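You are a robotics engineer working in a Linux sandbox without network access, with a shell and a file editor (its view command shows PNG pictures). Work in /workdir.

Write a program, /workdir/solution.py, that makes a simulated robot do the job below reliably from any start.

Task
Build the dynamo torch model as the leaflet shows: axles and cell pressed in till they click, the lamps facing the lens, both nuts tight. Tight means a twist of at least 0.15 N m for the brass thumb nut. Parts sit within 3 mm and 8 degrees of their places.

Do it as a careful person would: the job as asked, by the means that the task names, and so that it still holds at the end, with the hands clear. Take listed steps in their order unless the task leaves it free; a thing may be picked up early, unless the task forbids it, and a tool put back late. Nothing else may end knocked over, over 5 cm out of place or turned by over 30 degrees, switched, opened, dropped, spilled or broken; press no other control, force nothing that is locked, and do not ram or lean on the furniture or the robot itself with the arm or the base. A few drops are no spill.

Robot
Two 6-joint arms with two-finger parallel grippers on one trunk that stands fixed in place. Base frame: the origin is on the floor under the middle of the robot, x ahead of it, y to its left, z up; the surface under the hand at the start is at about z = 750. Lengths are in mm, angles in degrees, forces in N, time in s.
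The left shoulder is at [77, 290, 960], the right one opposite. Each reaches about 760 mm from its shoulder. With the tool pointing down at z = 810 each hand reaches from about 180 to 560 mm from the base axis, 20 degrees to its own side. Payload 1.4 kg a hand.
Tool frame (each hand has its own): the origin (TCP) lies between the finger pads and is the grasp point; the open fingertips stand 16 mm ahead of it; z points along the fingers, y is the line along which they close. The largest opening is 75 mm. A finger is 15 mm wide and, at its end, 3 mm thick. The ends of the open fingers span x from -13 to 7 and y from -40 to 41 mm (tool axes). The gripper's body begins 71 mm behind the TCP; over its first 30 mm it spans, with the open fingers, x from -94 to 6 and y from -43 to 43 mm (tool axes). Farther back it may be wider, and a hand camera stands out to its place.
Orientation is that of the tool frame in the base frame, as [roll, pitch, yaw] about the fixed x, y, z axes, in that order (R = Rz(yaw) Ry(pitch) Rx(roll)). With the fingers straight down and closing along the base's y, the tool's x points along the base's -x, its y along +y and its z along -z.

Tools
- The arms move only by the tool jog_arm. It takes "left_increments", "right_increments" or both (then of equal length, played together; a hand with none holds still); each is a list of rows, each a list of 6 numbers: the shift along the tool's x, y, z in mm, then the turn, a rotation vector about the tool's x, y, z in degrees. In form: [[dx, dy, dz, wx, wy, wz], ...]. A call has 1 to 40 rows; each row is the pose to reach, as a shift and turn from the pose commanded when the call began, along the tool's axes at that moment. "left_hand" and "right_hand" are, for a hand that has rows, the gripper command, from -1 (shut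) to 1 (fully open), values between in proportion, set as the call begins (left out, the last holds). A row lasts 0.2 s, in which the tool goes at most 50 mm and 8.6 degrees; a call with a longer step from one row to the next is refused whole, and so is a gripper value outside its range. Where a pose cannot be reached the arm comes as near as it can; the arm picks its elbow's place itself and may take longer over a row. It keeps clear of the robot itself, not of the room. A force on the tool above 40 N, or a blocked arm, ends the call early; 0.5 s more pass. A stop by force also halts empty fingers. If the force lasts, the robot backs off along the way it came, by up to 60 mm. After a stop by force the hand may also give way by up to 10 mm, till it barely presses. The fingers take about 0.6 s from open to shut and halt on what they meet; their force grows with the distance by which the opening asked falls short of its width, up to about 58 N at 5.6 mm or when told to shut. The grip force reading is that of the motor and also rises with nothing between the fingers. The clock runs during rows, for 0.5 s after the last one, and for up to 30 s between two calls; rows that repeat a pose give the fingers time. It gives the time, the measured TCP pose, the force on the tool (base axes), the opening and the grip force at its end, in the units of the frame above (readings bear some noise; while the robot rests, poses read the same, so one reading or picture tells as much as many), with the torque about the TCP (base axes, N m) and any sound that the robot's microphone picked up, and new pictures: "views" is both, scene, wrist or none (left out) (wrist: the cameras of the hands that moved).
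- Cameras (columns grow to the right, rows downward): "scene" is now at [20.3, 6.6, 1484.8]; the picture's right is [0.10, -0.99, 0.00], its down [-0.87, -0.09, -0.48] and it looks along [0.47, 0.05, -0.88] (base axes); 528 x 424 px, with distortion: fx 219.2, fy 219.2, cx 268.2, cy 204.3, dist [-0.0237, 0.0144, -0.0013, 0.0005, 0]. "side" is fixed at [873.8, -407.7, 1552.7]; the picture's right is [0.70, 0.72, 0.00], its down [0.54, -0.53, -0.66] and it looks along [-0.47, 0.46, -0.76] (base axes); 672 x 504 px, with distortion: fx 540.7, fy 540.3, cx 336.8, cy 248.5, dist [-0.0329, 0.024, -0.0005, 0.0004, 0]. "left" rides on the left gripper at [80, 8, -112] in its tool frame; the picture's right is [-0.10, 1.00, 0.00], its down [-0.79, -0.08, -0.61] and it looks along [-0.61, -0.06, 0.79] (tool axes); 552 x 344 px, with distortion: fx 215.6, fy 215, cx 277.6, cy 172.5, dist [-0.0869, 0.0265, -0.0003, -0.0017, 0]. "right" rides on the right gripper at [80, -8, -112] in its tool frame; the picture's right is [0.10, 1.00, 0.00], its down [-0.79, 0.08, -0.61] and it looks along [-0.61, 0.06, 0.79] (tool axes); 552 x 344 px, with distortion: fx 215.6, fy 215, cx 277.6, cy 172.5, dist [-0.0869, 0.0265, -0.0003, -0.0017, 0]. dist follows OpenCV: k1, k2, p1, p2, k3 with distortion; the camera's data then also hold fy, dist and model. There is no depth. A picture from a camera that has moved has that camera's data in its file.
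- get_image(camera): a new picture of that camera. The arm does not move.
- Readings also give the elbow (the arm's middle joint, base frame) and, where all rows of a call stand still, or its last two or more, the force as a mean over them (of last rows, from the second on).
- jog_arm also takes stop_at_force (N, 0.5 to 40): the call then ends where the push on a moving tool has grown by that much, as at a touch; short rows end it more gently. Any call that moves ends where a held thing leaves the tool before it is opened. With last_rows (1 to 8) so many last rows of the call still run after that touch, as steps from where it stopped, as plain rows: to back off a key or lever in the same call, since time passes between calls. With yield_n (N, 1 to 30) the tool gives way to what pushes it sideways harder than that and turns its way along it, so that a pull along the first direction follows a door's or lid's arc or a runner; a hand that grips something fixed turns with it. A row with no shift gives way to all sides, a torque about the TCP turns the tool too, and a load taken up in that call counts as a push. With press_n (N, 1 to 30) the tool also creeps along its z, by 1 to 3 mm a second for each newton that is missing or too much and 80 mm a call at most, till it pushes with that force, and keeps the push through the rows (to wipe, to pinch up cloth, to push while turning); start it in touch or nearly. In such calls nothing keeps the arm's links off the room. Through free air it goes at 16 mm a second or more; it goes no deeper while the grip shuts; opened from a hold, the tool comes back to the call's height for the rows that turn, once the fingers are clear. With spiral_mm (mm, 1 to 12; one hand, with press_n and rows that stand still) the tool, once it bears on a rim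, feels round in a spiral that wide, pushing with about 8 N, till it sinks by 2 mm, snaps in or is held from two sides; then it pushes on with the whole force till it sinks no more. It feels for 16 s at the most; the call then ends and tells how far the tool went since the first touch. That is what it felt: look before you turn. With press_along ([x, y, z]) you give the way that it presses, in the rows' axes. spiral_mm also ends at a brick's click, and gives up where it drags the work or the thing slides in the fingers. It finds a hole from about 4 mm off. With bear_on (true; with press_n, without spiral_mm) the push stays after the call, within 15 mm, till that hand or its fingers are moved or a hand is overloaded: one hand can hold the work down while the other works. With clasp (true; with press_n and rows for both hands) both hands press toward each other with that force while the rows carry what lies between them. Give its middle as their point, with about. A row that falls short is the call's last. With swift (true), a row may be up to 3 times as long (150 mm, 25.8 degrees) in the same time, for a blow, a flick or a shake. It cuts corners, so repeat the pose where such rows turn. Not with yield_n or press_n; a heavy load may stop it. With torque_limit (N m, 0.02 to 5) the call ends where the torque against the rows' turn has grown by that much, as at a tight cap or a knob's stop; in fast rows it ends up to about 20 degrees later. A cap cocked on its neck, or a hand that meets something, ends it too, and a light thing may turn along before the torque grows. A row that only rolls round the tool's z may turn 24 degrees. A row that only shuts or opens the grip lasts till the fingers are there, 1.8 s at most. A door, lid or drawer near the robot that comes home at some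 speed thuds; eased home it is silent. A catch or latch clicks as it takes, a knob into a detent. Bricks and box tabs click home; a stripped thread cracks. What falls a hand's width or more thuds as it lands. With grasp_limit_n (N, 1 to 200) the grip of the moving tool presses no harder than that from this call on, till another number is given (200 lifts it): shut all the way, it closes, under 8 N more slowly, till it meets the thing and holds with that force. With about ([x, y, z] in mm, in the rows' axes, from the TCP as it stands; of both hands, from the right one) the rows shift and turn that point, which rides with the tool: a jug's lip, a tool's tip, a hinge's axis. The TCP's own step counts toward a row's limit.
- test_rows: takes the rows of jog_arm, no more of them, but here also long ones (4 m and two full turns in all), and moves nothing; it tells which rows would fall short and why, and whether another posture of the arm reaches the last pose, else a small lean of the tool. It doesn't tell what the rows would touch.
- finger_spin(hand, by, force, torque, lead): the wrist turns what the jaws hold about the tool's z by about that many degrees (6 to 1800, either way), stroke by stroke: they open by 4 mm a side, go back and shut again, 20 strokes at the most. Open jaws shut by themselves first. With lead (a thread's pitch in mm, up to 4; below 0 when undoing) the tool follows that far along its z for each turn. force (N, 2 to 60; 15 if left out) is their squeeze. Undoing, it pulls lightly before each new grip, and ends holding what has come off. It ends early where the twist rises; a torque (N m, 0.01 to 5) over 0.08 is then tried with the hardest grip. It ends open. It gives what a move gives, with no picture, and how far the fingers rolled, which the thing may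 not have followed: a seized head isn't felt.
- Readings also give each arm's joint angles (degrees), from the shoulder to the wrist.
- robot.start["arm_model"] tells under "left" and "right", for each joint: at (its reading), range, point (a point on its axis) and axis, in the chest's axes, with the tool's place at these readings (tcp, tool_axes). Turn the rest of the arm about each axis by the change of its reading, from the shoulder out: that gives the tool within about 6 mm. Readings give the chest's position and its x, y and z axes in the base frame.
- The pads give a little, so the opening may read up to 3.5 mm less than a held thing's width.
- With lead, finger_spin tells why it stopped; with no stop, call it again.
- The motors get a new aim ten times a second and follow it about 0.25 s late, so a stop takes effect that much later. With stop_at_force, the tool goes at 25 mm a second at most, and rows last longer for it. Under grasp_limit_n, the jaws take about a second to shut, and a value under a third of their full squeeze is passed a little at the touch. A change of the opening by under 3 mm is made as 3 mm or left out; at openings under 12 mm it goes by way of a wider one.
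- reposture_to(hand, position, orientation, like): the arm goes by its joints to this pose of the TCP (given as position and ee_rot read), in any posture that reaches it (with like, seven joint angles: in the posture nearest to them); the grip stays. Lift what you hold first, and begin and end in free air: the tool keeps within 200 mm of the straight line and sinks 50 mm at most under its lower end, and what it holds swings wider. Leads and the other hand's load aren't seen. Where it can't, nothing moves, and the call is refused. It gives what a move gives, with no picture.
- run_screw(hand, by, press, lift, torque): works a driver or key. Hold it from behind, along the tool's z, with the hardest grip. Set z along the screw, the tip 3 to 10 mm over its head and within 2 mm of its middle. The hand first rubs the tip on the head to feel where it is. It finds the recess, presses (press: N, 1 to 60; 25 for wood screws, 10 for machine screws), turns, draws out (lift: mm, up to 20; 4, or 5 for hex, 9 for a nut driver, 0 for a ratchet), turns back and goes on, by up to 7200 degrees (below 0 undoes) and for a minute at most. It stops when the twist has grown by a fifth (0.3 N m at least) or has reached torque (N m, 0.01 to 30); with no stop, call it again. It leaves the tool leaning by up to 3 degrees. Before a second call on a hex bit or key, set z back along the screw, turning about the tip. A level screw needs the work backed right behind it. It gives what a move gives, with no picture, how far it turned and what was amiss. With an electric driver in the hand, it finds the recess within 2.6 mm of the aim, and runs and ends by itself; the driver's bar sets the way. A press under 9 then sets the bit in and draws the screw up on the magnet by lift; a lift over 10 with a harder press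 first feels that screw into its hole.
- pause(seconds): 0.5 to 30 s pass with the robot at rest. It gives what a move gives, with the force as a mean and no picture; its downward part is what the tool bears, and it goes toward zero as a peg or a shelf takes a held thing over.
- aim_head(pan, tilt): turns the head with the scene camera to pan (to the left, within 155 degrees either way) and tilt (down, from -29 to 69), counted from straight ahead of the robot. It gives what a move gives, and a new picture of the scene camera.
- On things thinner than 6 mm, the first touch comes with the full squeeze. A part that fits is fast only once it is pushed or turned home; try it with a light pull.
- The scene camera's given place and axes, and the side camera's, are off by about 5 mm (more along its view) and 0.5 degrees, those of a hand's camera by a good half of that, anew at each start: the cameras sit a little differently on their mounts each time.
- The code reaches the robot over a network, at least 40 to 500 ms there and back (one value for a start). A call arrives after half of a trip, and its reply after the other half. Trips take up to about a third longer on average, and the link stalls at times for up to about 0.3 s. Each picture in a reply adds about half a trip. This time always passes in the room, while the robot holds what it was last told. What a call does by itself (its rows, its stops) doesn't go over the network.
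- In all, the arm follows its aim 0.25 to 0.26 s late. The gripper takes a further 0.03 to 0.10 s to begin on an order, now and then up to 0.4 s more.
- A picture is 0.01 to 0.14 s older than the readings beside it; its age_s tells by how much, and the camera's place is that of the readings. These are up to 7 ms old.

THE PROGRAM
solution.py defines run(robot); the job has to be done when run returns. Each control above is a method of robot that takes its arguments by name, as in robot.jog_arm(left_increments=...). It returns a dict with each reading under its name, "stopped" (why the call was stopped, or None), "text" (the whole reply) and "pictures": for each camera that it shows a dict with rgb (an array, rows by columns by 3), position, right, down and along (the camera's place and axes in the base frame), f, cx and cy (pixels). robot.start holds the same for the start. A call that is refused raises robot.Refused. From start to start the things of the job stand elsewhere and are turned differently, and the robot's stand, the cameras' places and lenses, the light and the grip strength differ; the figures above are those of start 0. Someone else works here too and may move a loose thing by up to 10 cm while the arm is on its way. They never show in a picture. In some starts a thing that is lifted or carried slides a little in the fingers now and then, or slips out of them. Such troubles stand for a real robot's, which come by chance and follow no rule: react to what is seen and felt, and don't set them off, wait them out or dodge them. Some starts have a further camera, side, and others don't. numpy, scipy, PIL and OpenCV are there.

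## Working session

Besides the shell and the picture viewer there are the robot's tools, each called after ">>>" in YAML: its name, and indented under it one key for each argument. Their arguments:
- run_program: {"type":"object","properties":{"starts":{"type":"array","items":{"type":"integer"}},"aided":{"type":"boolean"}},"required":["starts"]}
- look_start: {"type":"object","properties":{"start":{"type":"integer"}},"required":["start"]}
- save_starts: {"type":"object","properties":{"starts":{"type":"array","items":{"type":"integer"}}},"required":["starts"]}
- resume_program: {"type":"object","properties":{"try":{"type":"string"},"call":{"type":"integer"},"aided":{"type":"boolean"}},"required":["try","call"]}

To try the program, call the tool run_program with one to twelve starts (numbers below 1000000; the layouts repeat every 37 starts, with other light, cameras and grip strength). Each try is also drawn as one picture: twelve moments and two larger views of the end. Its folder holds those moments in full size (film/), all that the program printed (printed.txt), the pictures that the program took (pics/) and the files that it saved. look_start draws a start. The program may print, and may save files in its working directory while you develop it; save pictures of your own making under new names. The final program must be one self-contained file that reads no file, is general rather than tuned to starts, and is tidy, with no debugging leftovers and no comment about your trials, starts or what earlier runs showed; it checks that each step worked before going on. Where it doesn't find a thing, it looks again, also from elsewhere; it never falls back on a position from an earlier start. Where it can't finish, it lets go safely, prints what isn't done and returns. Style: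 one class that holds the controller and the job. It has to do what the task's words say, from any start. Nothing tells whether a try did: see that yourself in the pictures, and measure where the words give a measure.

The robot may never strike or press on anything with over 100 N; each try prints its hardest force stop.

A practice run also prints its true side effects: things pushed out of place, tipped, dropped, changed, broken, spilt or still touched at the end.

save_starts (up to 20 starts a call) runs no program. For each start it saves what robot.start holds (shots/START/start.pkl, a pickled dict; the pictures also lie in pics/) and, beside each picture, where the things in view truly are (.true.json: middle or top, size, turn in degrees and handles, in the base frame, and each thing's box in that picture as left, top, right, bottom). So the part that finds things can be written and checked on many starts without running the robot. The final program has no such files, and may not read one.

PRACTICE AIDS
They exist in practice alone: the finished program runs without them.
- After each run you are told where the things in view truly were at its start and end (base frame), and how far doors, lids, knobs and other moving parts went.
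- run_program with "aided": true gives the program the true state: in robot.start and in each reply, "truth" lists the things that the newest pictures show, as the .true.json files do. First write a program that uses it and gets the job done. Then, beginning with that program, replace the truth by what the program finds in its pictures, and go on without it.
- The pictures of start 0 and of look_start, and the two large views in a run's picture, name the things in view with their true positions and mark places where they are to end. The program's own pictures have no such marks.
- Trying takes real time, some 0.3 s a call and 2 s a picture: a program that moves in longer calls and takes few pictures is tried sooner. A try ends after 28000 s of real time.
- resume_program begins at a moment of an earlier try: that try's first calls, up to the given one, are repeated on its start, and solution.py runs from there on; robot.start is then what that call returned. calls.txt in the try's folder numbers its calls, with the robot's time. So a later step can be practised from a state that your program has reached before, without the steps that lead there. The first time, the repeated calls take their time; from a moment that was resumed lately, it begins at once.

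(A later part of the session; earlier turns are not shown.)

```bash
cd /workdir; cat src/a_geometry.py src/b_arm.py src/d_models.py
```

```text
"""Builds the dynamo torch model with two arms, guided by their wrist cameras."""
from types import SimpleNamespace as Record

import cv2
import numpy as np
from scipy.optimize import least_squares
from scipy.spatial.transform import Rotation

X, Y, Z = np.eye(3)


# ---------------------------------------------------------------- rigid frames (mm, degrees)

def turn(vector):
    """Rotation matrix of a rotation vector."""
    return cv2.Rodrigues(np.radians(np.asarray(vector, float)))[0]


def turn_of(matrix):
    """Rotation vector of a rotation matrix."""
    return Rotation.from_matrix(matrix[..., :3, :3]).as_rotvec(degrees=True)


def frame(place=(0, 0, 0), axes=None):
    pose = np.eye(4)
    pose[:3, 3] = place
    if axes is not None:
        pose[:3, :3] = axes
    return pose


def flat(x, y, z, yaw=0.0):
    """An upright frame, turned about the vertical."""
    return frame((x, y, z), turn(Z * yaw))


def inverse(pose):
    return frame(-pose[:3, 3] @ pose[:3, :3], pose[:3, :3].T)


def carry(pose, points):
    """Points of a frame in the frame's parent."""
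    return np.asarray(points, float) @ pose[:3, :3].T + pose[:3, 3]


def nudge(pose, step, pivot=None):
    """The pose shifted by step[:3] and turned by step[3:] about the pivot, in the parent's axes."""
    pivot = pose[:3, 3] if pivot is None else pivot
    axes = turn(step[3:])
    return frame(axes @ (pose[:3, 3] - pivot) + pivot + step[:3], axes @ pose[:3, :3])


def gap(goal, pose):
    """The step that nudges pose to goal."""
    return np.r_[goal[:3, 3] - pose[:3, 3], turn_of(goal[:3, :3] @ pose[:3, :3].T)]


def length(vector):
    return np.linalg.norm(vector, axis=-1)


def unit(vector):
    return vector / np.maximum(length(vector), 1e-9)[..., None]


def heading(vector):
    return np.degrees(np.arctan2(vector[1], vector[0]))


def wrap(angle, period=360.0):
    return (angle + period / 2) % period - period / 2


def angle_between(a, b):
    return np.degrees(np.arccos(np.clip(unit(a) @ unit(b), -1, 1)))


# ---------------------------------------------------------------- shapes: outlines raised to prisms

def circle(radius, x=0.0, y=0.0):
    angle = np.linspace(0, 2 * np.pi, 4 * int(3.5 + radius / 5), endpoint=False)
    radius *= 1 + (np.pi / len(angle)) ** 2 / 3
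    return np.c_[x + radius * np.cos(angle), y + radius * np.sin(angle)]


def oblong(x0, x1, y0, y1, corner=0.0):
    """A rectangle with rounded corners, counter-clockwise from the (x1, y0) corner."""
    points = []
    for k, (x, y) in enumerate(((x1 - corner, y0 + corner), (x1 - corner, y1 - corner),
                                (x0 + corner, y1 - corner), (x0 + corner, y0 + corner))):
        angle = np.radians(90 * k - 90 + np.linspace(0, 90, 6 if corner else 1))
        points += list(np.c_[x + corner * np.cos(angle), y + corner * np.sin(angle)])
    return np.array(points)


def prism(outline, z0, z1, colour, holes=(), pose=None, spacing=2.0):
    """A counter-clockwise outline with holes, raised from z0 to z1, and sample points along its rims."""
    loops = [np.asarray(outline, float)] + [np.asarray(hole, float)[::-1] for hole in holes]
    start = np.vstack(loops)
    side = np.vstack([np.roll(loop, -1, 0) - loop for loop in loops])
    before = np.vstack([loop - np.roll(loop, 1, 0) for loop in loops])
    counts = np.maximum(1, np.round(length(side) / spacing)).astype(int)
    index = np.repeat(np.arange(len(start)), counts)
    share = np.concatenate([(np.arange(n) + 0.5) / n for n in counts])
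    rim = start[index] + side[index] * share[:, None]
    return Record(pose=np.eye(4) if pose is None else pose, start=start, side=side, before=before,
                  low=np.r_[start.min(0), z0], high=np.r_[start.max(0), z1], colour=colour,
                  rim=rim, tangent=unit(side)[index], spacing=spacing,
                  breaks=np.cumsum([len(loop) for loop in loops])[:-1])


def cross2(a, b):
    return a[..., 0] * b[..., 1] - a[..., 1] * b[..., 0]


def placed(shape, pose):
    """The prisms of a shape, each with its pose in the world."""
    return [(solid, pose @ solid.pose) for solid in shape]


def rebased(shape, pose):
    """The same shape in a frame in which its own has this pose."""
    return [Record(**{**vars(solid), "pose": pose @ solid.pose}) for solid in shape]


def blocked(solid, pose, eyes, points, margin):
    """For each eye and each point: whether the box round a solid, grown by a margin, lies between them."""
    start, end = carry(inverse(pose), eyes)[:, None], carry(inverse(pose), points)
    a, b = ((side - start) / (end - start + 1e-9) for side in (solid.low - margin, solid.high + margin))
    return np.maximum(np.minimum(a, b).max(-1), 0) < np.minimum(np.maximum(a, b).min(-1), 1)


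def cast(solids, eye, rays):
    """For each ray: the distance to the first solid that it meets, that solid's index and the surface normal."""
    reach = np.full(len(rays), np.inf)
    which = np.full(len(rays), -1)
    normal = np.zeros((len(rays), 3))
    for number, (solid, pose) in enumerate(solids):
        axes = pose[:3, :3]
        origin = (eye - pose[:3, 3]) @ axes
        local = rays @ axes + 1e-9
        a, b = (solid.low - origin) / local, (solid.high - origin) / local
        enter, leave = np.minimum(a, b).max(1), np.maximum(a, b).min(1)
        index = np.flatnonzero((enter <= leave) & (leave > 0) & (enter < reach))
        if not len(index):
            continue
        local = local[index]
        offset = solid.start - origin[:2]
        facing = cross2(offset, solid.side) < 0
        best, face = np.full(len(index), np.inf), np.zeros((len(index), 3))
        if facing.any():
            side, corner = solid.side[facing], offset[facing]
            slant = cross2(local[:, None], side)
            far = cross2(corner, side) / slant
            along = cross2(corner, local[:, None]) / slant
            height = origin[2] + far * local[:, 2:]
            far[(far < 0) | (along < 0) | (along > 1) | (height < solid.low[2]) | (height > solid.high[2])] = np.inf
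            best = far.min(1)
            face[:, :2] = unit(side)[far.argmin(1)][:, ::-1] * (1, -1)
        if not solid.low[2] <= origin[2] <= solid.high[2]:
            above = origin[2] > solid.high[2]
            far = (b if above else a)[index, 2]
            spot = (local[:, :2] * far[:, None])[:, None] - offset
            straddle = (spot[..., 1] >= 0) != (spot[..., 1] >= solid.side[:, 1])
            left = (cross2(solid.side, spot) > 0) == (solid.side[:, 1] > 0)
            cap = ((straddle & left).sum(1) % 2 == 1) & (far > 0) & (far < best)
            best[cap], face[cap] = far[cap], Z if above else -Z
        nearer = best < reach[index]
        index = index[nearer]
        reach[index], which[index], normal[index] = best[nearer], number, face[nearer] @ axes.T
    return reach, which, normal


def outline_points(solid, pose, eye):
    """Points and directions along the edges of a prism that can show from the eye."""
    origin = (eye - pose[:3, 3]) @ pose[:3, :3]
    facing = cross2(solid.tangent, solid.rim - origin[:2]) > 0
    points, tangents = [], []
    for z, cap in ((solid.low[2], origin[2] < solid.low[2]), (solid.high[2], origin[2] > solid.high[2])):
        shown = facing | cap
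        points.append(np.c_[solid.rim[shown], np.full(shown.sum(), z)])
        tangents.append(np.c_[solid.tangent[shown], np.zeros(shown.sum())])
    offset = solid.start - origin[:2]
    corners = solid.start[(cross2(offset, solid.side) < 0) != (cross2(offset, solid.before) < 0)]
    count = max(1, round((solid.high[2] - solid.low[2]) / solid.spacing))
    for z in solid.low[2] + (np.arange(count) + 0.5) / count * (solid.high[2] - solid.low[2]):
        points.append(np.c_[corners, np.full(len(corners), z)])
        tangents.append(np.tile(Z, (len(corners), 1)))
    return carry(pose, np.vstack(points)), np.vstack(tangents) @ pose[:3, :3].T


# ---------------------------------------------------------------- cameras

def make_view(picture):
    """A picture with its lens and the pose that the robot gives for it."""
    axes = Rotation.from_matrix(np.array([picture["right"], picture["down"], picture["along"]], float).T)
    return Record(rgb=np.ascontiguousarray(picture["rgb"]), gain=np.ones(3, np.float32),
                  pose=frame(picture["position"], axes.as_matrix()),
                  focal=np.array([picture["f"], picture.get("fy", picture["f"])], float),
                  centre=np.array([picture["cx"], picture["cy"]], float),
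                  dist=np.array(picture.get("dist", np.zeros(5)), float), hidden=None, solids=[])


def distort(view, plain):
    k1, k2, p1, p2, k3 = view.dist
    x, y = plain[..., 0], plain[..., 1]
    r2 = x * x + y * y
    gain = 1 + r2 * (k1 + r2 * (k2 + r2 * k3))
    return np.stack([x * gain + 2 * p1 * x * y + p2 * (r2 + 2 * x * x),
                     y * gain + p1 * (r2 + 2 * y * y) + 2 * p2 * x * y], -1)


def project(view, points):
    local = (points - view.pose[:3, 3]) @ view.pose[:3, :3]
    plain = np.clip(local[..., :2] / np.maximum(local[..., 2:], 1.0), -3, 3)
    return distort(view, plain) * view.focal + view.centre


def rays_of(view, pixels):
    seen = (np.asarray(pixels, float) - view.centre) / view.focal
    plain = seen.copy()
    for _ in range(6):
        plain += seen - distort(view, plain)
    return unit(np.concatenate([plain, np.ones_like(plain[..., :1])], -1)) @ view.pose[:3, :3].T


def on_level(view, pixels, z):
    """Where the rays through the pixels meet the height z."""
    rays, eye = rays_of(view, pixels), view.pose[:3, 3]
    return eye + rays * ((z - eye[2]) / np.minimum(rays[..., 2:], -1e-3))


def in_sight(view, pixels, border=2):
    """Which pixels lie in the picture and aren't covered by the hand."""
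    rows, columns = view.rgb.shape[:2]
    u, v = np.round(pixels[..., 0]).astype(int), np.round(pixels[..., 1]).astype(int)
    inside = (u >= border) & (u < columns - border) & (v >= border) & (v < rows - border)
    if view.hidden is not None:
        inside &= ~view.hidden[np.clip(v, 0, rows - 1), np.clip(u, 0, columns - 1)]
    return inside


def sample(view, pixels):
    """The balanced colours at a two-dimensional array of pixels."""
    pixels = pixels.astype(np.float32)
    return cv2.remap(view.rgb, pixels, None, cv2.INTER_LINEAR, borderMode=cv2.BORDER_REPLICATE) * view.gain


# ---------------------------------------------------------------- arm kinematics

DOWN = np.diag([-1.0, 1.0, -1.0])
MOVING_JOINTS = [0, 1, 3, 4, 5, 6]
SQUARE_POSTURE = np.array([0.0, 0.0, 90.0, 90.0, 90.0, 0.0])


def spin(axis, angles):
    """Rotation matrices about one unit axis for an array of angles."""
    angles = np.radians(np.asarray(angles, float))[..., None, None]
    cross = np.cross(np.eye(3), axis)
    return np.eye(3) + np.sin(angles) * cross + (1 - np.cos(angles)) * (cross @ cross)


def frames(places, axes):
    poses = np.zeros(np.broadcast_shapes(places.shape[:-1], axes.shape[:-2]) + (4, 4))
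    poses[..., :3, :3], poses[..., :3, 3], poses[..., 3, 3] = axes, places, 1
    return poses


def forward(chain, angles):
    """The tool's pose at these joint angles, with each joint's point and axis."""
    moved, points, axes = np.eye(4), [], []
    for k, (point, axis) in enumerate(zip(chain.points, chain.axes)):
        about = spin(axis, angles[..., k] - chain.angles[k])
        moved = moved @ frames(point - about @ point, about)
        points.append(moved[..., :3, :3] @ point + moved[..., :3, 3])
        axes.append(moved[..., :3, :3] @ axis)
    return moved @ chain.tool, np.stack(points, -2), np.stack(axes, -2)


def make_chain(start, hand):
    """An arm's joints in the base frame, brought to the square posture, with the lengths that its inverse needs."""
    model, chest = start["arm_model"][hand], np.array(start["chest position"], float)
    at, limits, points, axes = (np.array(model[key], float)[MOVING_JOINTS] for key in ("at", "range", "point", "axis"))
    given = Record(angles=at, points=points + chest, axes=unit(axes),
                   tool=frame(chest + model["tcp"], Rotation.from_matrix(np.array(model["tool_axes"]).T).as_matrix()))
    tool, points, axes = forward(given, SQUARE_POSTURE)
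    points[:, 1], points[2, 0] = points[0, 1], points[1, 0]
    wrist = np.array([points[3, 0], points[0, 1], points[4, 2]])
    points[5] = wrist
    limits[2, 0] = heading((points[3] - points[2])[::2]) + 10
    return Record(angles=SQUARE_POSTURE, points=points, axes=np.round(axes), limits=limits,
                  tool=frame((tool[0, 3], points[0, 1], tool[2, 3]), DOWN),
                  wrist=(wrist - tool[:3, 3]) * (-1, 0, -1))


def backward(chain, poses):
    """The joint angles for tool poses; a pose out of reach gives angles beyond the limits."""
    base, shoulder, elbow, bend = chain.points[:4]
    wrist = poses[..., :3, :3] @ chain.wrist + poses[..., :3, 3] - base
    swing = np.degrees(np.arctan2(wrist[..., 1], wrist[..., 0]))
    m = spin(Z, -swing) @ poses[..., :3, :3] @ DOWN
    pitch = np.arctan2(m[..., 0, 2], m[..., 2, 2])
    drop = bend[2] - chain.points[5, 2]
    out = length(wrist[..., :2]) + base[0] - shoulder[0] + drop * np.sin(pitch)
    up = wrist[..., 2] + base[2] - shoulder[2] + drop * np.cos(pitch)
    upper, fore = length(elbow - shoulder), length(bend - elbow)
    cosine = (out ** 2 + up ** 2 - upper ** 2 - fore ** 2) / (2 * upper * fore)
    fold = np.arccos(np.clip(cosine, -1, 1))
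    lift = np.arctan2(out, up) - np.arctan2(fore * np.sin(fold), upper + fore * np.cos(fold))
    kink = np.arctan2(bend[2] - elbow[2], bend[0] - elbow[0])
    return np.stack([swing * chain.axes[0, 2], np.degrees(lift), np.degrees(fold + kink),
                     np.degrees(pitch - lift - fold - kink) + 180,
                     90 - np.degrees(np.arcsin(np.clip(m[..., 1, 2], -1, 1))) * chain.axes[4, 0],
                     np.degrees(np.arctan2(m[..., 1, 0], m[..., 1, 1])) * chain.axes[5, 2]], -1)


# An arm's errors: its joints' zeros, their give under the arm's weight, the camera's mount, the arm's foot, the
# shift that makes up for the zeros in the trimmed posture (it fades as the arm stretches) and the first joint's play.
ZEROS, GIVE, MOUNT, FOOT = (slice(k, k + 6) for k in range(0, 24, 6))
TRIM, FADE, PLAY = slice(24, 27), 27, 28
USUAL_ERRORS = np.array([0, 0, .4, 0, 0, 0, 0, .05, -.02, .26, .26, 0] + [0] * 12 + [0, 0, -0.9, 27, 0.08])
ERROR_SPREAD = np.array([1, 1, 1, 3, 3, 3, .01, .04, .08, .25, .3, .01, 3, 3, 3, .3, .3, .3,
                         10, 10, 5, .4, .5, .6, 1.7, 1.7, 1.7, 3, .04])
TRIMMED_POSTURE = np.array([0.0, 32.0, 124.0, 24.0, 90.0, 0.0])
LINK_MASSES = np.array([0.8, 1.0, 0.4, 0.8])
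LINKS_CARRIED = np.arange(6)[:, None] <= np.array([1, 2, 3, 5])


def sag(chain, errors, angles):
    """By how much the links' angles differ from the motors'."""
    tool, points, axes = forward(chain, angles)
    middles = np.stack([points[..., 1:3, :].mean(-2), points[..., 2:4, :].mean(-2), points[..., 4, :],
< truncated lines 333-334 >
...:, :] - points[..., None, :]) * (LINKS_CARRIED * LINK_MASSES)[..., None]).sum(-2)
    return errors[ZEROS] + errors[GIVE] * (np.cross(moment, -0.00981 * Z) * axes).sum(-1)


def trim(chain, errors, angles=None):
    """The shift of the tool that comes on top of the joints' errors."""
    tools = forward(chain, TRIMMED_POSTURE + np.outer((0, 1), sag(chain, errors, TRIMMED_POSTURE)))[0]
    shift = tools[0, :3, 3] - tools[1, :3, 3] + errors[TRIM]
    if angles is None:
        return shift
    shoulder, elbow, wrist = np.moveaxis(forward(chain, angles)[1][..., 1:4, :], -2, 0)
    fold = length(np.cross(unit(elbow - shoulder), unit(wrist - elbow)))
    return shift * np.minimum(1, errors[FADE] * fold / (np.abs(unit(wrist - shoulder) @ shift) + 1e-6))[..., None]


def shifted(poses, shift):
    return frames(poses[..., :3, 3] + shift, poses[..., :3, :3])


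def foot_of(errors):
    return nudge(np.eye(4), errors[FOOT], np.array([350.0, 0.0, 780.0]))


def true_tool(chain, errors, angles, slack=0.0):
    """Where the tool truly is at these motor angles; slack is the side (-1 to 1) that the first motor pushed last."""
    links = angles + sag(chain, errors, angles) - np.multiply.outer(slack * errors[PLAY], np.eye(6)[0])
    return foot_of(errors) @ shifted(forward(chain, links)[0], trim(chain, errors, angles))


def motor_angles(chain, errors, poses):
    """The motor angles that truly bring the tool to the poses."""
    poses, shift = inverse(foot_of(errors)) @ poses, trim(chain, errors)
    for _ in range(6):
        links = backward(chain, shifted(poses, -shift))
        angles = links - sag(chain, errors, links - errors[ZEROS])
        shift, before = trim(chain, errors, angles), shift
        if np.abs(shift - before).max() < 0.05:
            break
    return angles


def joint_room(chain, errors, poses):
    """By how many degrees the poses stay within the joints' limits, both as they are and as they are read."""
    poses = inverse(foot_of(errors)) @ poses
    angles = np.stack([backward(chain, poses), backward(chain, shifted(poses, -trim(chain, errors))) - errors[ZEROS]])
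    return np.minimum(angles - chain.limits[:, 0], chain.limits[:, 1] - angles).min((0, -1))


def sighting_misses(chain, errors, mount, sightings):
    """How far each sighting of a landmark puts it from its place."""
    angles, slack, seen, places = (np.array([vars(s)[key] for s in sightings])
                                   for key in ("angles", "slack", "seen", "place"))
    implied = true_tool(chain, errors, angles, slack) @ nudge(mount, errors[MOUNT]) @ seen
    return np.c_[implied[:, :3, 3] - places[:, :3, 3], turn_of(places[:, :3, :3].swapaxes(1, 2) @ implied[:, :3, :3])]


def fit_errors(chain, errors, mount, sightings):
    """The arm's errors that best explain its camera's sightings of landmarks."""
    def residuals(scaled):
        misses = sighting_misses(chain, USUAL_ERRORS + scaled * ERROR_SPREAD, mount, sightings)
        misses = (misses / [0.5, 0.5, 0.4, 0.4, 0.15, 0.12]).ravel()
        return np.r_[misses / (1 + (misses / 3) ** 2) ** 0.25, scaled]

    return USUAL_ERRORS + least_squares(residuals, (errors - USUAL_ERRORS) / ERROR_SPREAD, max_nfev=20).x * ERROR_SPREAD


# ---------------------------------------------------------------- the things of the job (mm)

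TABLE_TOP, BOARD_TOP = 750.0, 760.0
METAL = (np.nan, np.nan, np.nan)
COLOURS = dict(table=(200, 200, 200), board=(215, 195, 155), brown=(144, 112, 86), blue=(76, 119, 179), steel=METAL,
               orange=(225, 115, 65), black=(55, 55, 58), white=(225, 225, 225), copper=(175, 100, 55),
               grey=(80, 80, 84), yellow=(195, 170, 90), red=(190, 50, 45), green=(55, 135, 70),
               amber=(205, 188, 120), glass=(125, 165, 170), brass=(190, 145, 45), hand=(45, 45, 47),
               hole=(60, 58, 55), silver=(170, 170, 170))

# The case's frame: x toward the lens, y away from the lever's side, z up from what it stands on.
FLOOR = 26.0
HOLE_A, HOLE_B, HOLE_LEVER = (-70.3, 17.1), (-18.0, 31.7), (15.2, -24.0)
STUDS, CELL_RING = ((-128.8, 12.4), (62.35, 12.4)), (30.2, 40.4)


def disc(radius, z0, z1, colour, bore=0.0, at=(0.0, 0.0)):
    return prism(circle(radius, *at), z0, z1, colour, [circle(bore, *at)] if bore else [])


def block(x0, x1, y0, y1, z0, z1, colour, wall=0.0, spacing=2.0):
    hollow = [oblong(x0 + wall, x1 - wall, y0 + wall, y1 - wall)] if wall else []
    return prism(oblong(x0, x1, y0, y1), z0, z1, colour, hollow, spacing=spacing)


def case_shape():
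    outer, inner = oblong(-145.8, 145.8, -42.9, 67.7, 14.1), oblong(-142.7, 142.7, -39.8, 64.6, 10.9)
    rim = np.vstack([[4.2, -42.9], outer, [-75.6, -42.9], [-75.6, -39.8], inner[::-1], [4.2, -39.8]])
    holes = [circle(4.3, *at) for at in (HOLE_A, HOLE_B, HOLE_LEVER)]
    return [block(-155, 155, -78, 78, 2.4, FLOOR - 8, "brown", spacing=3),
            prism(outer, FLOOR - 8, FLOOR, "blue", holes, spacing=3),
            prism(rim, FLOOR, FLOOR + 8.6, "blue", spacing=3),
            block(42.5, 74.2, -34.8, -13.4, FLOOR, FLOOR + 8.1, "blue", 2.6, 3),
            *(block(x0, x1, -16.1, 40.8, FLOOR, FLOOR + 10.9, "blue", 2.6, 3)
              for x0, x1 in ((77.0, 94.0), (99.1, 126.0), (128.3, 140.0))),
            disc(14.7, FLOOR, FLOOR + 7.7, "blue", 11.8, CELL_RING),
            *(disc(2.9, FLOOR, FLOOR + 64.5, "steel", at=at) for at in STUDS),
            *(disc(2.7, FLOOR - 8, FLOOR + 10.8, "steel", at=at) for at in ((-85.4, -47.7), (-82.8, -70.7)))]


CASE = case_shape()

# The board's frame lies on its top, with the axes of the robot's base when it stands square.
CUPS = ((132, -215), (132, -270), (132, -325))
BOARD = [block(-163, 177, -378, 378, -10, 0, "board", spacing=6),
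         *(disc(8.6, 0, 16, "board", 5.6, at) for at in CUPS),
         *(disc(2.5, 0, 10, "board", at=(67, y)) for y in (-215, -270)),
         *(block(-46.7, 10.7, y - half, y + half, 0, 9, "board", 2.4)
           for y, half in ((-210, 8.4), (-275, 13.5), (-340, 6))),
         *(block(105, 169, y - 4, y + 4, 0, 14, "board") for y in (-60, 60))]
CLUTTER = [block(70, 300, -680, -433, -10, 16, "board"), block(-110, 90, -660, -455, -10, 50, "red"),
           block(235, 420, 255, 460, -10, 70, "orange"), block(280, 600, -900, 900, -10, 500, "white")]
TABLE = block(-205, 235, -445, 460, -30, -10, "table", spacing=6)
BLANKET = block(-230, 235, -430, 460, 0, 52, "table", spacing=50)
STAND = block(-200, 166, -435, 435, 805, 866, "black", spacing=50)


# A part's frame lies in the middle of its underside, with the axes of the case when it is fitted.
SIDEWAYS = frame(axes=np.array([Y, Z, X]).T)
HALF_TURN, UPSIDE_DOWN = turn(Z * 180), turn(Y * 180)
ON_SIDE, ON_FACE = turn(X * 90), turn(Y * 90)
LEVER_HANDLE = flat(0, 0, 0, 199.5)


def stub(radius, x0, x1, colour, y, z):
    return prism(circle(radius, y, z), x0, x1, colour, pose=SIDEWAYS)


def arc(radius, first, last, count):
    angle = np.radians(np.linspace(first, last, count))
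    return radius * np.c_[np.cos(angle), np.sin(angle)]


def lever_shape():
    outline = np.vstack([arc(11.6, 37, 323, 16), arc(69.5, -5.8, -53.2, 9), arc(83.2, -53.2, -4.8, 9),
                         arc(7, -90, 90, 7) + (118.4, 0)])
    return [prism(outline, 0, 10, "orange", [circle(4.1)], LEVER_HANDLE)]


def surface_points(shape, spacing):
    """Points on the rims and sides of a shape."""
    points = []
    for solid in shape:
        rim = solid.rim[::max(1, round(spacing / solid.spacing))]
        for z in np.linspace(solid.low[2], solid.high[2], 2 + int((solid.high[2] - solid.low[2]) / (2 * spacing))):
            points.append(carry(solid.pose, np.c_[rim, np.full(len(rim), z)]))
    return np.vstack(points)


def make_kind(name, shape, holds, round=False, twins=(), lookalikes=(), marks=(), lying=(), colour=None, bore=0.0,
              clarity=0.75):
    """A kind of part.

    holds are the places where it can be pinched. twins are the turns that leave it the same, lookalikes those that
    only its marks tell apart, and lying those that bring it to its other ways of resting. clarity is the share of
    its edges that good pictures show.
    """
    points = surface_points(shape, 4 if len(shape[0].rim) < 150 else 8)
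    middle = (points.min(0) + points.max(0)) / 2

    def about_middle(turns):
        return [frame(middle - axes @ middle, axes) for axes in (np.eye(3), *turns)]

    return Record(name=name, shape=shape, holds=holds, round=round, points=points, middle=middle, marks=marks,
                  height=points[:, 2].max(), radius=length(points - middle).max(), twins=about_middle(twins),
                  lookalikes=about_middle(lookalikes), attitudes=[np.eye(3), *lying], colour=colour or shape[0].colour,
                  bore=bore, clarity=clarity, grips=None)


def spot_mark(pose, inner, outer, contrast):
    """A round spot on the face whose normal is the pose's z: a ring within it differs from a ring round it."""
    rings = np.vstack([arc(radius, 0, 330, 12) for radius in (inner, outer)])
    return Record(points=carry(pose, np.c_[rings, np.zeros(24)]), weights=np.repeat([1, -1], 12) / 12,
                  normal=pose[:3, 2], contrast=contrast)


def rib_mark(pose, halves, period, contrast):
    """Ribs that run along y on the face whose normal is the pose's z."""
    x, y = (values.ravel() for values in np.meshgrid(*(np.linspace(-half, half, 4 * half + 1) for half in halves)))
    wave = np.exp(2j * np.pi * x / period) * np.cos(0.5 * np.pi * x / halves[0])
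    return Record(points=carry(pose, np.c_[x, y, 0 * x]), weights=2 * (wave - wave.mean()) / np.abs(wave).sum(),
                  normal=pose[:3, 2], contrast=contrast)


def hold(width, axis, across, heights, pose=None):
    """Two faces that lie a width apart along x or y: their extent the other way, and upward."""
    return Record(width=width, across=across, heights=heights,
                  pose=(np.eye(4) if pose is None else pose) @ flat(0, 0, 0, 90 * (axis == "x")))


def wheel(name, radius, height, colour, bore=0.0, shape=None, clarity=0.75):
    return make_kind(name, shape or [disc(radius, 0, height, colour, bore)], [hold(2 * radius, "y", (0, 0), (0, height))],
                     round=True, twins=[UPSIDE_DOWN], lying=[ON_FACE], colour=colour, bore=bore, clarity=clarity)


def box_holds(length_x, length_y, height):
    return [hold(length_x, "x", (-length_y / 2, length_y / 2), (0, height)),
            hold(length_y, "y", (-length_x / 2, length_x / 2), (0, height))]


AXLE = wheel("axle", 4, 54, "steel", clarity=0.62)
COIL = wheel("coil", 22, 11, "copper", 4.1, [disc(22, 0, 1.6, "grey"), disc(20, 1.6, 9.4, "copper"),
                                             disc(22, 9.4, 11, "grey", 4.1), disc(18.2, -0.05, 11.05, "copper", 8.8)])
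BLACK_PINION = wheel("black pinion", 11.4, 24, "black", 4.3, clarity=0.55)
WHITE_PINION = wheel("white pinion", 11.2, 14, "white", 4.3, clarity=0.6)
FLYWHEEL = wheel("flywheel", 26.8, 12, "steel", 4.1)
SLEEVE = wheel("sleeve", 7.9, 48, "black", 3.3)
LEVER = make_kind("lever", lever_shape(), [hold(14, "y", (14, 66), (0, 10), LEVER_HANDLE),
                                           hold(14, "y", (86, 118), (0, 10), LEVER_HANDLE)],
                  lying=[UPSIDE_DOWN], bore=4.1)
GEAR = make_kind("yellow gear", [disc(42.5, 0, 8.3, "yellow"), disc(11.1, 8.3, 19, "yellow", 4.1)],
                 [hold(22, "y", (0, 0), (8.3, 19))], round=True, bore=4.1, clarity=0.5)
SWITCH = make_kind("switch", [block(-12, 12, -7, 7, 0, 20.3, "red")], box_holds(24, 14, 20), twins=[HALF_TURN],
                   lookalikes=[UPSIDE_DOWN], marks=[rib_mark(frame((0, 0, 20.3)), (10, 4), 4.2, 0.012)],
                   lying=[ON_SIDE, ON_FACE])
CELL = make_kind("cell", [disc(10.8, 0, 23.5, "green"), disc(7, 23.5, 24.5, "silver")],
                 [hold(22, "y", (0, 0), (0, 23.5))], round=True, lookalikes=[UPSIDE_DOWN],
                 marks=[spot_mark(frame((0, 0, 24)), 3.5, 9, 0.17)], lying=[ON_FACE])
LAMP_BOARD = make_kind("lamp board", [block(-4.9, 4.9, -25, 25, 0, 11.7, "black"),
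                                      block(-1.5, 1.5, -25, 25, 11.7, 40, "green"),
                                      *(stub(3.9, 1.5, 11, "white", y, 24.7) for y in (-15, 0, 15))],
                       [hold(50, "y", (-1.5, 1.5), (0, 40))], lying=[ON_FACE, ON_FACE.T], colour="green", clarity=0.6)
REFLECTOR = make_kind("reflector", [block(-10, 10, -25, 25, 0, 36, "steel")], box_holds(20, 50, 36),
                      lookalikes=[HALF_TURN, UPSIDE_DOWN, HALF_TURN @ UPSIDE_DOWN], lying=[ON_FACE],
                      marks=[spot_mark(frame((10 * side, y, 24.4), turn(Y * 90 * side)), inner, outer, 0.2)
                             for side, inner, outer in ((1, 4.8, 7.8), (-1, 1.2, 5)) for y in (-15, 0, 15)])
LENS = make_kind("lens", [block(-2.5, 2.5, -25, 25, 0, 40, "amber")], box_holds(5, 50, 40),
                 twins=[HALF_TURN, UPSIDE_DOWN, HALF_TURN @ UPSIDE_DOWN], lying=[ON_FACE], clarity=0.62)
COVER = make_kind("cover", [prism(oblong(-110, 110, -27, 27, 12), 0, 5, "glass", [circle(3.5, x) for x in (-95.5, 95.5)])],
                  [hold(54, "y", (-60, 60), (0, 5))], twins=[HALF_TURN, UPSIDE_DOWN, HALF_TURN @ UPSIDE_DOWN],
                  clarity=0.62)
NUT = make_kind("nut", [disc(12, 6, 15, "brass", 3), disc(5.5, 0, 6, "brass", 3)], [hold(24, "y", (0, 0), (6, 15))],
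                round=True, lying=[turn(Y * 42), ON_FACE, UPSIDE_DOWN], bore=3.0, clarity=0.68)


def step(kind, place, z, travel, force=10.0, click=False):
    """One part's place in the case's frame; it is guided over the last millimetres of its travel down to it."""
    return Record(kind=kind, seat=frame((*place, z)), travel=travel, force=force, click=click, part=None)


AXLE_TOP, STUD_TOP = FLOOR + 46, FLOOR + 64.5
LEAFLET = [*((AXLE, hole, FLOOR - 8, 8, 28, True) for hole in (HOLE_A, HOLE_B, HOLE_LEVER)),
           *((kind, hole, z, AXLE_TOP - z) for kind, hole, z in (
               (COIL, HOLE_B, FLOOR), (BLACK_PINION, HOLE_A, FLOOR), (LEVER, HOLE_LEVER, FLOOR),
               (FLYWHEEL, HOLE_B, FLOOR + 11), (GEAR, HOLE_A, FLOOR + 24), (WHITE_PINION, HOLE_B, FLOOR + 23))),
           (SWITCH, (58.35, -24.1), FLOOR, 8.1), (CELL, CELL_RING, FLOOR, 7.7, 28, True),
           *((kind, (x, 12.35), FLOOR, 10.9) for kind, x in ((LAMP_BOARD, 85.5), (REFLECTOR, 112.55), (LENS, 134.15))),
           *((SLEEVE, stud, FLOOR, STUD_TOP - FLOOR) for stud in STUDS),
           (COVER, np.mean(STUDS, 0), FLOOR + 48, STUD_TOP - FLOOR - 48),
           *((NUT, stud, FLOOR + 53, STUD_TOP - FLOOR - 53) for stud in STUDS)]

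# The holders on the board, and the order in which loose parts are looked for: the most distinct ones first.
HOLDERS = [*((AXLE, flat(*cup, 0)) for cup in CUPS), (LENS, flat(-18, -340, 0, -90)), (COVER, flat(137, 0, 14, -90))]
SEARCH_ORDER = [COVER, LEVER, GEAR, COIL, SWITCH, CELL, LAMP_BOARD, NUT, LENS, BLACK_PINION, SLEEVE, WHITE_PINION,
                FLYWHEEL, REFLECTOR, AXLE]
```

```bash
cd /workdir; cat src/c_fit.py src/e_find.py src/f_space.py src/g_plan.py
```

```text
# ---------------------------------------------------------------- fitting shapes to pictures

def shade(solids, which, normal):
    """The colours that hit surfaces should show; NaN where that can't be told, as on bright metal."""
    table = np.array([COLOURS[solid.colour] for solid, _ in solids] + [COLOURS["table"]], float)
    upward = np.where(which < 0, 1.0, np.clip(normal[:, 2], 0, 1))
    return table[which] * (0.5 + 0.5 * upward)[:, None]


def find_edges(view, shape, pose, around=(), most=500):
    """The edge points of a shape that should show in a view, with the colour step expected across each."""
    eye, own = view.pose[:3, 3], placed(shape, pose)
    found = [outline_points(solid, place, eye) for solid, place in own]
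    points, tangents = np.vstack([f[0] for f in found]), np.vstack([f[1] for f in found])
    pixels = project(view, points)
    run = project(view, points + tangents) - pixels
    keep = np.flatnonzero(in_sight(view, pixels, 4) & (length(run) > 0.15))
    keep = keep[::max(1, len(keep) // (2 * most))]
    points, tangents, pixels, run = points[keep], tangents[keep], pixels[keep], run[keep]
    across = unit(run)[:, ::-1] * (1, -1)
    solids = own + list(around) + view.solids
    rays = rays_of(view, np.vstack([pixels - 0.8 * across, pixels, pixels + 0.8 * across]))
    reach, which, normal = cast(solids, eye, rays)
    colours = shade(solids, which, normal).reshape(3, -1, 3)
    reach, which = reach.reshape(3, -1), which.reshape(3, -1)
    distance = length(points - eye)
    mine = (which >= 0) & (which < len(own))
    covered = (reach[1] < distance - 0.8) | (~mine & (reach < distance - 4)).any(0)
    step = colours[2] - colours[0]
    unknown = np.isnan(step).any(1)
    strength = np.where(unknown, 0.3, length(np.nan_to_num(step)) / (length(np.nan_to_num(colours).sum(0)) / 3 + 30))
    normal = normal.reshape(3, -1, 3)
    crease = (which[0] != which[2]) | ((normal[0] * normal[2]).sum(1) < 0.7)
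    mirrored = (np.isnan(colours[..., 0]) & (normal[..., 2] < 0.5))[::2].any(0) & (mine[0] != mine[2])
    keep = ~covered & (strength > 0.12) & (mine[0] | mine[2]) & crease
    return Record(view=view, points=carry(inverse(pose), points[keep]), tangents=tangents[keep] @ pose[:3, :3],
                  step=unit(np.nan_to_num(step[keep])), unknown=unknown[keep],
                  weight=(np.minimum(length(run), 1.5) * np.where(mirrored, 0.4, 1))[keep])


def measure_edges(edges, pose, span):
    """For each edge point: its normal in the picture, and the contrast along it from -span to span pixels."""
    view, points = edges.view, carry(pose, edges.points)
    pixels = project(view, points)
    along = unit(project(view, points + edges.tangents @ pose[:3, :3].T) - pixels)
    across = along[:, ::-1] * (1, -1)
    offsets = np.arange(-2 * span - 2, 2 * span + 3) / 2
    line = pixels[:, None] + across[:, None] * offsets[:, None]
    profile = sum(sample(view, line + k * along[:, None]) for k in (-1, 0, 1)) / 3
    step = profile[:, 4:] + profile[:, 3:-1] - profile[:, 1:-3] - profile[:, :-4]
    level = length(profile[:, 2:-2].mean(1))[:, None] + 60
    contrast = np.where(edges.unknown[:, None], length(step), (step * edges.step[:, None]).sum(2)) / (2 * level)
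    return points, across, contrast * in_sight(view, line[:, 2:-2], 1)


def edge_offsets(contrast, span):
    """The likeliest edge in each contrast profile: its offset in pixels and how clear it is (0 to 1)."""
    offsets = np.arange(-2 * span + 1, 2 * span) / 2
    middle = contrast[:, 1:-1]
    peak = (middle >= contrast[:, :-2]) & (middle > contrast[:, 2:])
    merit = np.where(peak, np.minimum(middle, 0.1 + 0.4 * middle), 0) * np.exp(-(offsets / span) ** 2)
    best, rows = merit.argmax(1), np.arange(len(contrast))
    a, b, c = (contrast[rows, best + k] for k in range(3))
    shift = np.clip(0.25 * (a - c) / np.minimum(a - 2 * b + c, -1e-6), -0.25, 0.25)
    return offsets[best] + shift, np.clip((b - 0.02) / 0.08, 0, 1) * (merit[rows, best] > 0)


def pixel_jacobian(view, points, across, pivot):
    """How far the points move along their normals in the picture for a nudge about the pivot."""
    pixels = project(view, points)
    shift = np.stack([((project(view, points + 0.1 * axis) - pixels) * across).sum(1) * 10 for axis in (X, Y, Z)], 1)
    return np.c_[shift, np.radians(np.cross(points - pivot, shift))]


def fit_shape(views, shape, pose, spread, around=(), spans=(6, 4, 3, 2, 2), home=None):
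    """Moves a shape till its edges lie on those of the pictures.

    spread is how far it may be from home, as six standard deviations or as a covariance of the nudge.
    The result holds the pose, the share of edges that were found, and that share in the weakest direction.
    """
    home = pose if home is None else home
    spread = np.asarray(spread, float)
    prior = np.linalg.inv(spread) if spread.ndim == 2 else np.diag(spread ** -2.0)
    result = Record(pose=pose, share=0.0, weakest=0.0, count=0)
    edge_sets, drift = [], np.inf
    for span in spans:
        if drift > 1.5:
            edge_sets, drift = [find_edges(view, shape, pose, around) for view in views], 0.0
            edge_sets = [edges for edges in edge_sets if len(edges.points) > 3]
            if not edge_sets:
                return result
        rows, misses, clear, weights = [], [], [], []
        for edges in edge_sets:
            points, across, contrast = measure_edges(edges, pose, span)
            miss, clarity = edge_offsets(contrast, span)
            rows.append(pixel_jacobian(edges.view, points, across, pose[:3, 3]))
            misses.append(miss)
            clear.append(clarity)
            weights.append(edges.weight)
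        rows, misses, clear, weights = np.vstack(rows), *map(np.concatenate, (misses, clear, weights))
        step, pull = np.zeros(6), prior @ gap(home, pose)
        for scale in np.geomspace(span, max(0.6, span / 4), 6):
            weight = weights * clear / (1 + ((misses - rows @ step) / scale) ** 2) ** 2
            information = (rows * weight[:, None]).T @ rows
            step = np.linalg.solve(information + prior, rows.T @ (weight * misses) + pull)
        pose = nudge(pose, step)
        drift += np.abs(rows @ step).max()
        found = weights * clear * np.exp(-((misses - rows @ step) / 1.2) ** 2)
        share, shifts = found.sum() / weights.sum(), rows[:, :3]
        shown, due = ((shifts.T * w) @ shifts + 0.03 * w @ length(shifts) ** 2 * np.eye(3) for w in (found, weights))
        result = Record(pose=pose, share=share, weakest=np.linalg.eigvals(np.linalg.solve(due, shown)).real.min(),
                        count=found.sum())
    return result


# ---------------------------------------------------------------- finding things

def make_grid(middle, reach, cell):
    """Points of a level grid round a middle, as rows along x and columns along y."""
    x, y = (m + np.arange(-r, r + cell / 2, cell) for m, r in zip(middle[:2], reach))
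    return np.stack(np.broadcast_arrays(x[:, None], y[None], 0.0), -1)


def scan(views, shape, pose, offsets, around, span):
    """How well a shape's edges would match the pictures at each offset from a pose (0 to 1)."""
    total, weight = np.zeros(len(offsets)), 1e-6
    for view in views:
        edges = find_edges(view, shape, pose, around, 25)
        if len(edges.points) < 4:
            continue
        points = carry(pose, edges.points)
        run = project(view, points + edges.tangents @ pose[:3, :3].T) - project(view, points)
        across, pixels = span * unit(run)[:, ::-1] * (1, -1), project(view, points + offsets[:, None])
        ahead, behind = sample(view, pixels + across), sample(view, pixels - across)
        step = np.where(edges.unknown, 0.7 * length(ahead - behind), ((ahead - behind) * edges.step).sum(-1))
        contrast = np.clip(step / (length(ahead + behind) / 2 + 60) / 0.2, -0.5, 1)
        total += (contrast * in_sight(view, pixels)) @ edges.weight
        weight += edges.weight.sum()
    return total / weight


def find_oblong(evidence, grid, halves, yaws):
    """The level pose of the oblong that has most evidence along the inside of its rim and least along the outside."""
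    cell = grid[1, 0, 0] - grid[0, 0, 0]
    window, guesses = make_grid((0, 0), [cell * (length(halves) // cell + 6)] * 2, cell), []
    for yaw in yaws:
        beyond = (np.abs(window @ turn(Z * yaw))[..., :2] - halves).max(-1)
        band = (-np.clip(beyond / cell, -1, 1) * (np.abs(beyond) < 28)).astype(np.float32)
        score = cv2.filter2D(evidence.astype(np.float32), -1, band, borderType=cv2.BORDER_CONSTANT)
        guesses.append((score.max(), *grid.reshape(-1, 3)[score.argmax(), :2], yaw))
    _, x, y, yaw = max(guesses)
    return flat(x, y, BOARD_TOP, yaw)


def find_case(views, around, spread):
    """The best fit of the case anywhere in the pictures, found by its blue tray."""
    grid, blue = make_grid((420, 80), (360, 600), 6) + Z * (BOARD_TOP + FLOOR), 0
    for view in views:
        pixels = project(view, grid)
        red, _, bluish = np.moveaxis(sample(view, pixels), -1, 0)
        blue += in_sight(view, pixels) * np.where(bluish > 1.45 * red + 6, 1, -0.3)
    tray = find_oblong(blue, grid, (146, 55), np.arange(0, 180, 4.0))
    poses = [tray @ flat(0, 0, 0, half) @ frame((0, -12.4, 0)) for half in (0, 180)]
    return max((fit_shape(views, CASE, pose, spread, around, (14, 10, 8, 6, 4, 3, 2, 2)) for pose in poses),
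               key=lambda fit: fit.share)


def find_board(view, around):
    """The best fit of the wooden board on the white table."""
    grid = make_grid((420, 80), (330, 660), 6) + Z * BOARD_TOP
    pixels = project(view, grid)
    colours = sample(view, pixels) + 1
    warmth = np.log(colours[..., 0] / colours[..., 2])
    bright = in_sight(view, pixels) & (colours[..., 0] > 0.6 * np.percentile(colours[..., 0], 80))
    wooden = np.clip((warmth - np.percentile(warmth[bright], 20) - 0.12) / 0.08, -1, 1)
    pose = find_oblong(wooden * bright, grid, (170, 378), np.arange(-20, 21, 2.0)) @ frame((-7, 0, 0))
    return fit_shape([view], BOARD, pose, (5, 5, 0.01, 0.01, 0.01, 1), around, (3, 2, 2))


# ---------------------------------------------------------------- the hand and the room that it needs

FINGERTIP = 16.0
FINGER_FACE = np.array([(7, 16), (-6, 16), (-25, -3), (-54, -33), (-95, -49), (-95, -70), (7, -70)], float)
MAP_CORNER, MAP_SIZE = np.array([0.0, -800.0]), (900, 1600)
TIGHT, ROOMY = (1.5, 3, 8, 38), (4, 8, 16, 48)


def finger_points(face, opening):
    """Points on the inner and outer sides of both fingers, over (x, z) points of a finger's face."""
    thick = np.clip(0.168 * (7 - face[:, 0]) + 0.36 * (FINGERTIP - face[:, 1]) - 2.5, 3, 28)
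    return np.array([np.c_[face[:, 0], side * (opening / 2 + out * thick), face[:, 1]]
                     for side in (-1, 1) for out in (0, 1)])


def face_samples(spacing, z0, z1):
    """Points that cover a band of a finger's face."""
    points = []
    for z in np.linspace(z0, z1, int(np.ceil((z1 - z0) / spacing)) + 1):
        far = np.interp(z, FINGER_FACE[5:0:-1, 1], FINGER_FACE[5:0:-1, 0])
        points += [(x, z) for x in np.linspace(far, 7, int(np.ceil((7 - far) / spacing)) + 1)]
    return np.array(points)


def box_points(*spans, spacing):
    """Points that cover the surface of a box."""
    axes = [np.linspace(low, high, int(np.ceil((high - low) / spacing)) + 1) for low, high in spans]
    points = np.stack(np.meshgrid(*axes), -1).reshape(-1, 3)
    return points[(points[:, :, None] == np.array(spans)).any((1, 2))]


TIP_SAMPLES, FINGER_SAMPLES = face_samples(6.5, -4, FINGERTIP), face_samples(11, -49, -10)
BODY_POINTS = np.vstack([box_points((-94, 6), (-43, 43), (-101, -71), spacing=30),
                         box_points((68, 92), (-20, 20), (-124, -100), spacing=24),
                         np.linspace((60, 0, -120), (0, 0, -140), 5)])


def hand_points(opening, load=()):
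    """Points of the hand in the tool's frame, grouped by the margin that they need: tips, fingers and load, body."""
    return [finger_points(TIP_SAMPLES, opening).reshape(-1, 3),
            np.vstack([finger_points(FINGER_SAMPLES, opening).reshape(-1, 3), np.reshape(load, (-1, 3))]),
            np.vstack([BODY_POINTS, finger_points(FINGER_FACE[-2:], opening).reshape(-1, 3)])]


def hand_mask(view, tool, opening):
    """The pixels of a wrist picture that the hand covers."""
    mask = np.zeros(view.rgb.shape[:2], np.uint8)
    fingers = finger_points(np.delete(FINGER_FACE, 4, 0) * (1, 1), opening).reshape(2, -1, 3)
    palm = box_points((-94, 10), (-50, 50), (-80, -62), spacing=15)
    for points in (*fingers, palm):
        cv2.fillConvexPoly(mask, cv2.convexHull(np.round(project(view, carry(tool, points))).astype(np.int32)), 1)
    return cv2.dilate(mask, np.ones((5, 5), np.uint8)) > 0


def corners_of(solid, pose):
    return carry(pose, np.vstack([np.c_[solid.start, np.full(len(solid.start), z)]
                                  for z in (solid.low[2], solid.high[2])]))


def height_map(solids):
    """The height of what stands on each square millimetre, in tenths of a millimetre."""
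    heights = np.full(MAP_SIZE[::-1], 10 * TABLE_TOP, np.int16)
    for corners, solid, pose in sorted(((corners_of(*s), *s) for s in solids), key=lambda item: item[0][:, 2].max()):
        flat_points = np.round((corners[:, :2] - MAP_CORNER) * 8).astype(np.int32)
        if abs(pose[2, 2]) > 0.99:
            loops = np.split(flat_points[:len(solid.start)], solid.breaks)
        else:
            loops = [cv2.convexHull(flat_points)]
        cv2.fillPoly(heights, loops, int(10 * corners[:, 2].max()), shift=3)
    return {0: heights}


def height_at(maps, points, margin=0):
    """The greatest height within a margin of each point."""
    if margin not in maps:
        size = 2 * int(margin) + 1
        brush = cv2.getStructuringElement(cv2.MORPH_ELLIPSE if margin < 20 else cv2.MORPH_RECT, (size, size))
        maps[margin] = cv2.dilate(maps[0], brush)
    u = np.clip((points[..., 0] - (MAP_CORNER[0] - 0.5)).astype(np.int32), 0, MAP_SIZE[0] - 1)
    v = np.clip((points[..., 1] - (MAP_CORNER[1] - 0.5)).astype(np.int32), 0, MAP_SIZE[1] - 1)
    return maps[margin][v, u] * np.float32(0.1)


def clearance(maps, chain, poses, groups, margins):
    """How far the hand and wrist stay above everything at each pose, less their margins."""
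    least = np.full(len(poses), np.inf)
    joints = forward(chain, backward(chain, poses))[1]
    wrist = np.stack([joints[:, 3], joints[:, 5], joints[:, 5] + 1.5 * (joints[:, 4] - joints[:, 5]),
                      poses[:, :3] @ (-44, 0, -120, 1)], 1)
    for group, margin, lift in zip(groups, margins, TIGHT):
        alive = np.flatnonzero(least > -10)
        for batch in np.array_split(alive, 1 + len(alive) // 1500):
            local = np.c_[group, np.ones(len(group))].astype(np.float32)
            points = local @ poses[batch, :3].transpose(0, 2, 1).astype(np.float32)
            least[batch] = np.minimum(least[batch], (points[..., 2] - height_at(maps, points, margin)).min(1) - lift)
    return np.minimum(least, (wrist[..., 2] - height_at(maps, wrist, margins[3])).min(1) - TIGHT[3])


# ---------------------------------------------------------------- planning grips

SPINS = frames(np.zeros(3), spin(Z, np.arange(0, 360, 15)))
JAW_ROOM = 10.0


def spaced(low, high, spacing):
    return np.linspace(low, high, 1 + int(np.ceil((high - low) / spacing)))


def inside_finger(points, margin):
    """Which points of the tool's frame lie within the outline of a finger's face."""
    far = np.interp(points[..., 2], FINGER_FACE[5:0:-1, 1], FINGER_FACE[5:0:-1, 0])
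    return (points[..., 2] < FINGERTIP + margin) & (points[..., 0] < 7 + margin) & (points[..., 0] > far - 1.4 * margin)


def grips_of(kind):
    """All sound ways to pinch a kind of part: the tool's poses in its frame, with their widths and merits."""
    if kind.grips is None:
        found = [grips_on(kind, hold, side) for hold in kind.holds for side in ((0,) if kind.round else (0, 180))]
        kind.grips = Record(**{key: np.concatenate([vars(f)[key] for f in found]) for key in vars(found[0])})
    return kind.grips


def grips_on(kind, hold, side):
    def inner(low, high, spacing):
        inset = min(0.3 * (high - low), 5)
        return spaced(low + inset, high - inset, spacing)

    pitch, roll, x, z, depth = (values.ravel() for values in np.meshgrid(
        np.arange(-180, 180, 7.5), (0, -6, 6, -12, 12) if kind is COVER else 0, inner(*hold.across, 15),
        inner(*hold.heights, 8), (-1, 1, 3, 5.5, 9)))
    axes = turn(Z * side) @ spin(Y, pitch) @ spin(X, roll) @ DOWN
    poses = frames(np.c_[x, 0 * x, z] + axes[:, :, 2] * (depth - FINGERTIP)[:, None], axes)
    face = np.stack(np.meshgrid(spaced(*hold.across, 2), 0, spaced(*hold.heights, 1)), -1).reshape(-1, 3)
    face = face[::1 + len(face) // 300]
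    local = (face - poses[:, None, :3, 3]) @ axes
    patch = (np.abs(local[..., 0]) < 6.5) & (local[..., 2] < FINGERTIP - 1) & (local[..., 2] > -12)
    count = np.maximum(patch.sum(1), 1)
    middle = patch @ face / count[:, None]
    extent = np.sqrt(12 * (patch * length(face - middle[:, None]) ** 2).sum(1) / count)
    arm = length((middle - carry(inverse(hold.pose), kind.middle * (not kind.bore)))[:, :2])
    poses = hold.pose @ poses
    local = (kind.points - poses[:, None, :3, 3]) @ poses[:, :3, :3]
    aside = np.abs(local[..., 1]) - hold.width / 2
    clash = (inside_finger(local, 1.5) & (aside > 1.5) & (aside < 22 + JAW_ROOM)) | (local[..., 2] < -55)
    keep = (extent > 3.5) & ~clash.any(1)
    merit = np.minimum(extent, 16) / 10 + np.minimum(depth, 5) / 15 - arm / 60 - np.abs(roll) / 12
    return Record(poses=poses[keep], widths=np.full(keep.sum(), hold.width), merits=merit[keep])


def variants_of(kind, pose):
    """All poses that look the same as this one."""
    poses = pose @ np.array(kind.twins)
    if kind.round:
        level = heading(pose[2, :2]) if abs(pose[2, 2]) < 0.99 else 0.0
        poses = (pose @ flat(0, 0, 0, level) @ SPINS[:, None] @ np.array(kind.twins)).reshape(-1, 4, 4)
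    return poses


def rate_grips(arm, maps, kind, variants, lift, margins=TIGHT):
    """For each grip on a part: the merit of the best of its variants, and that variant; -inf where none will do."""
    grips = grips_of(kind)
    downward = -variants[:, 2, :3] @ grips.poses[:, :3, 2].T
    slanted = np.abs(variants[:, 2, :3] @ grips.poses[:, :3, 1].T)
    which, grip = np.nonzero((downward > 0.2) & (slanted < 0.26))
    tools = variants[which] @ grips.poses[grip]
    room = joint_room(arm.chain, arm.errors, tools)
    room[room > 2] = np.minimum(room[room > 2], joint_room(arm.chain, arm.errors, shifted(tools[room > 2], lift * Z)))
    clear = np.full(len(tools), -np.inf)
    for width in np.unique(grips.widths):
        chosen = (room > 2) & (grips.widths[grip] == width)
        if chosen.any():
            clear[chosen] = clearance(maps, arm.chain, tools[chosen], hand_points(width + JAW_ROOM), margins)
    pitch = np.degrees(np.arccos(np.clip(downward[which, grip], -1, 1)))
    merit = np.minimum(room, 16) / 10 + np.minimum(clear, 4) / 6 - (pitch / 50) ** 2 - 3 * slanted[which, grip]
    merits = np.full(downward.shape, -np.inf)
    merits[which, grip] = np.where(clear > 0, merit, -np.inf)
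    return merits
```

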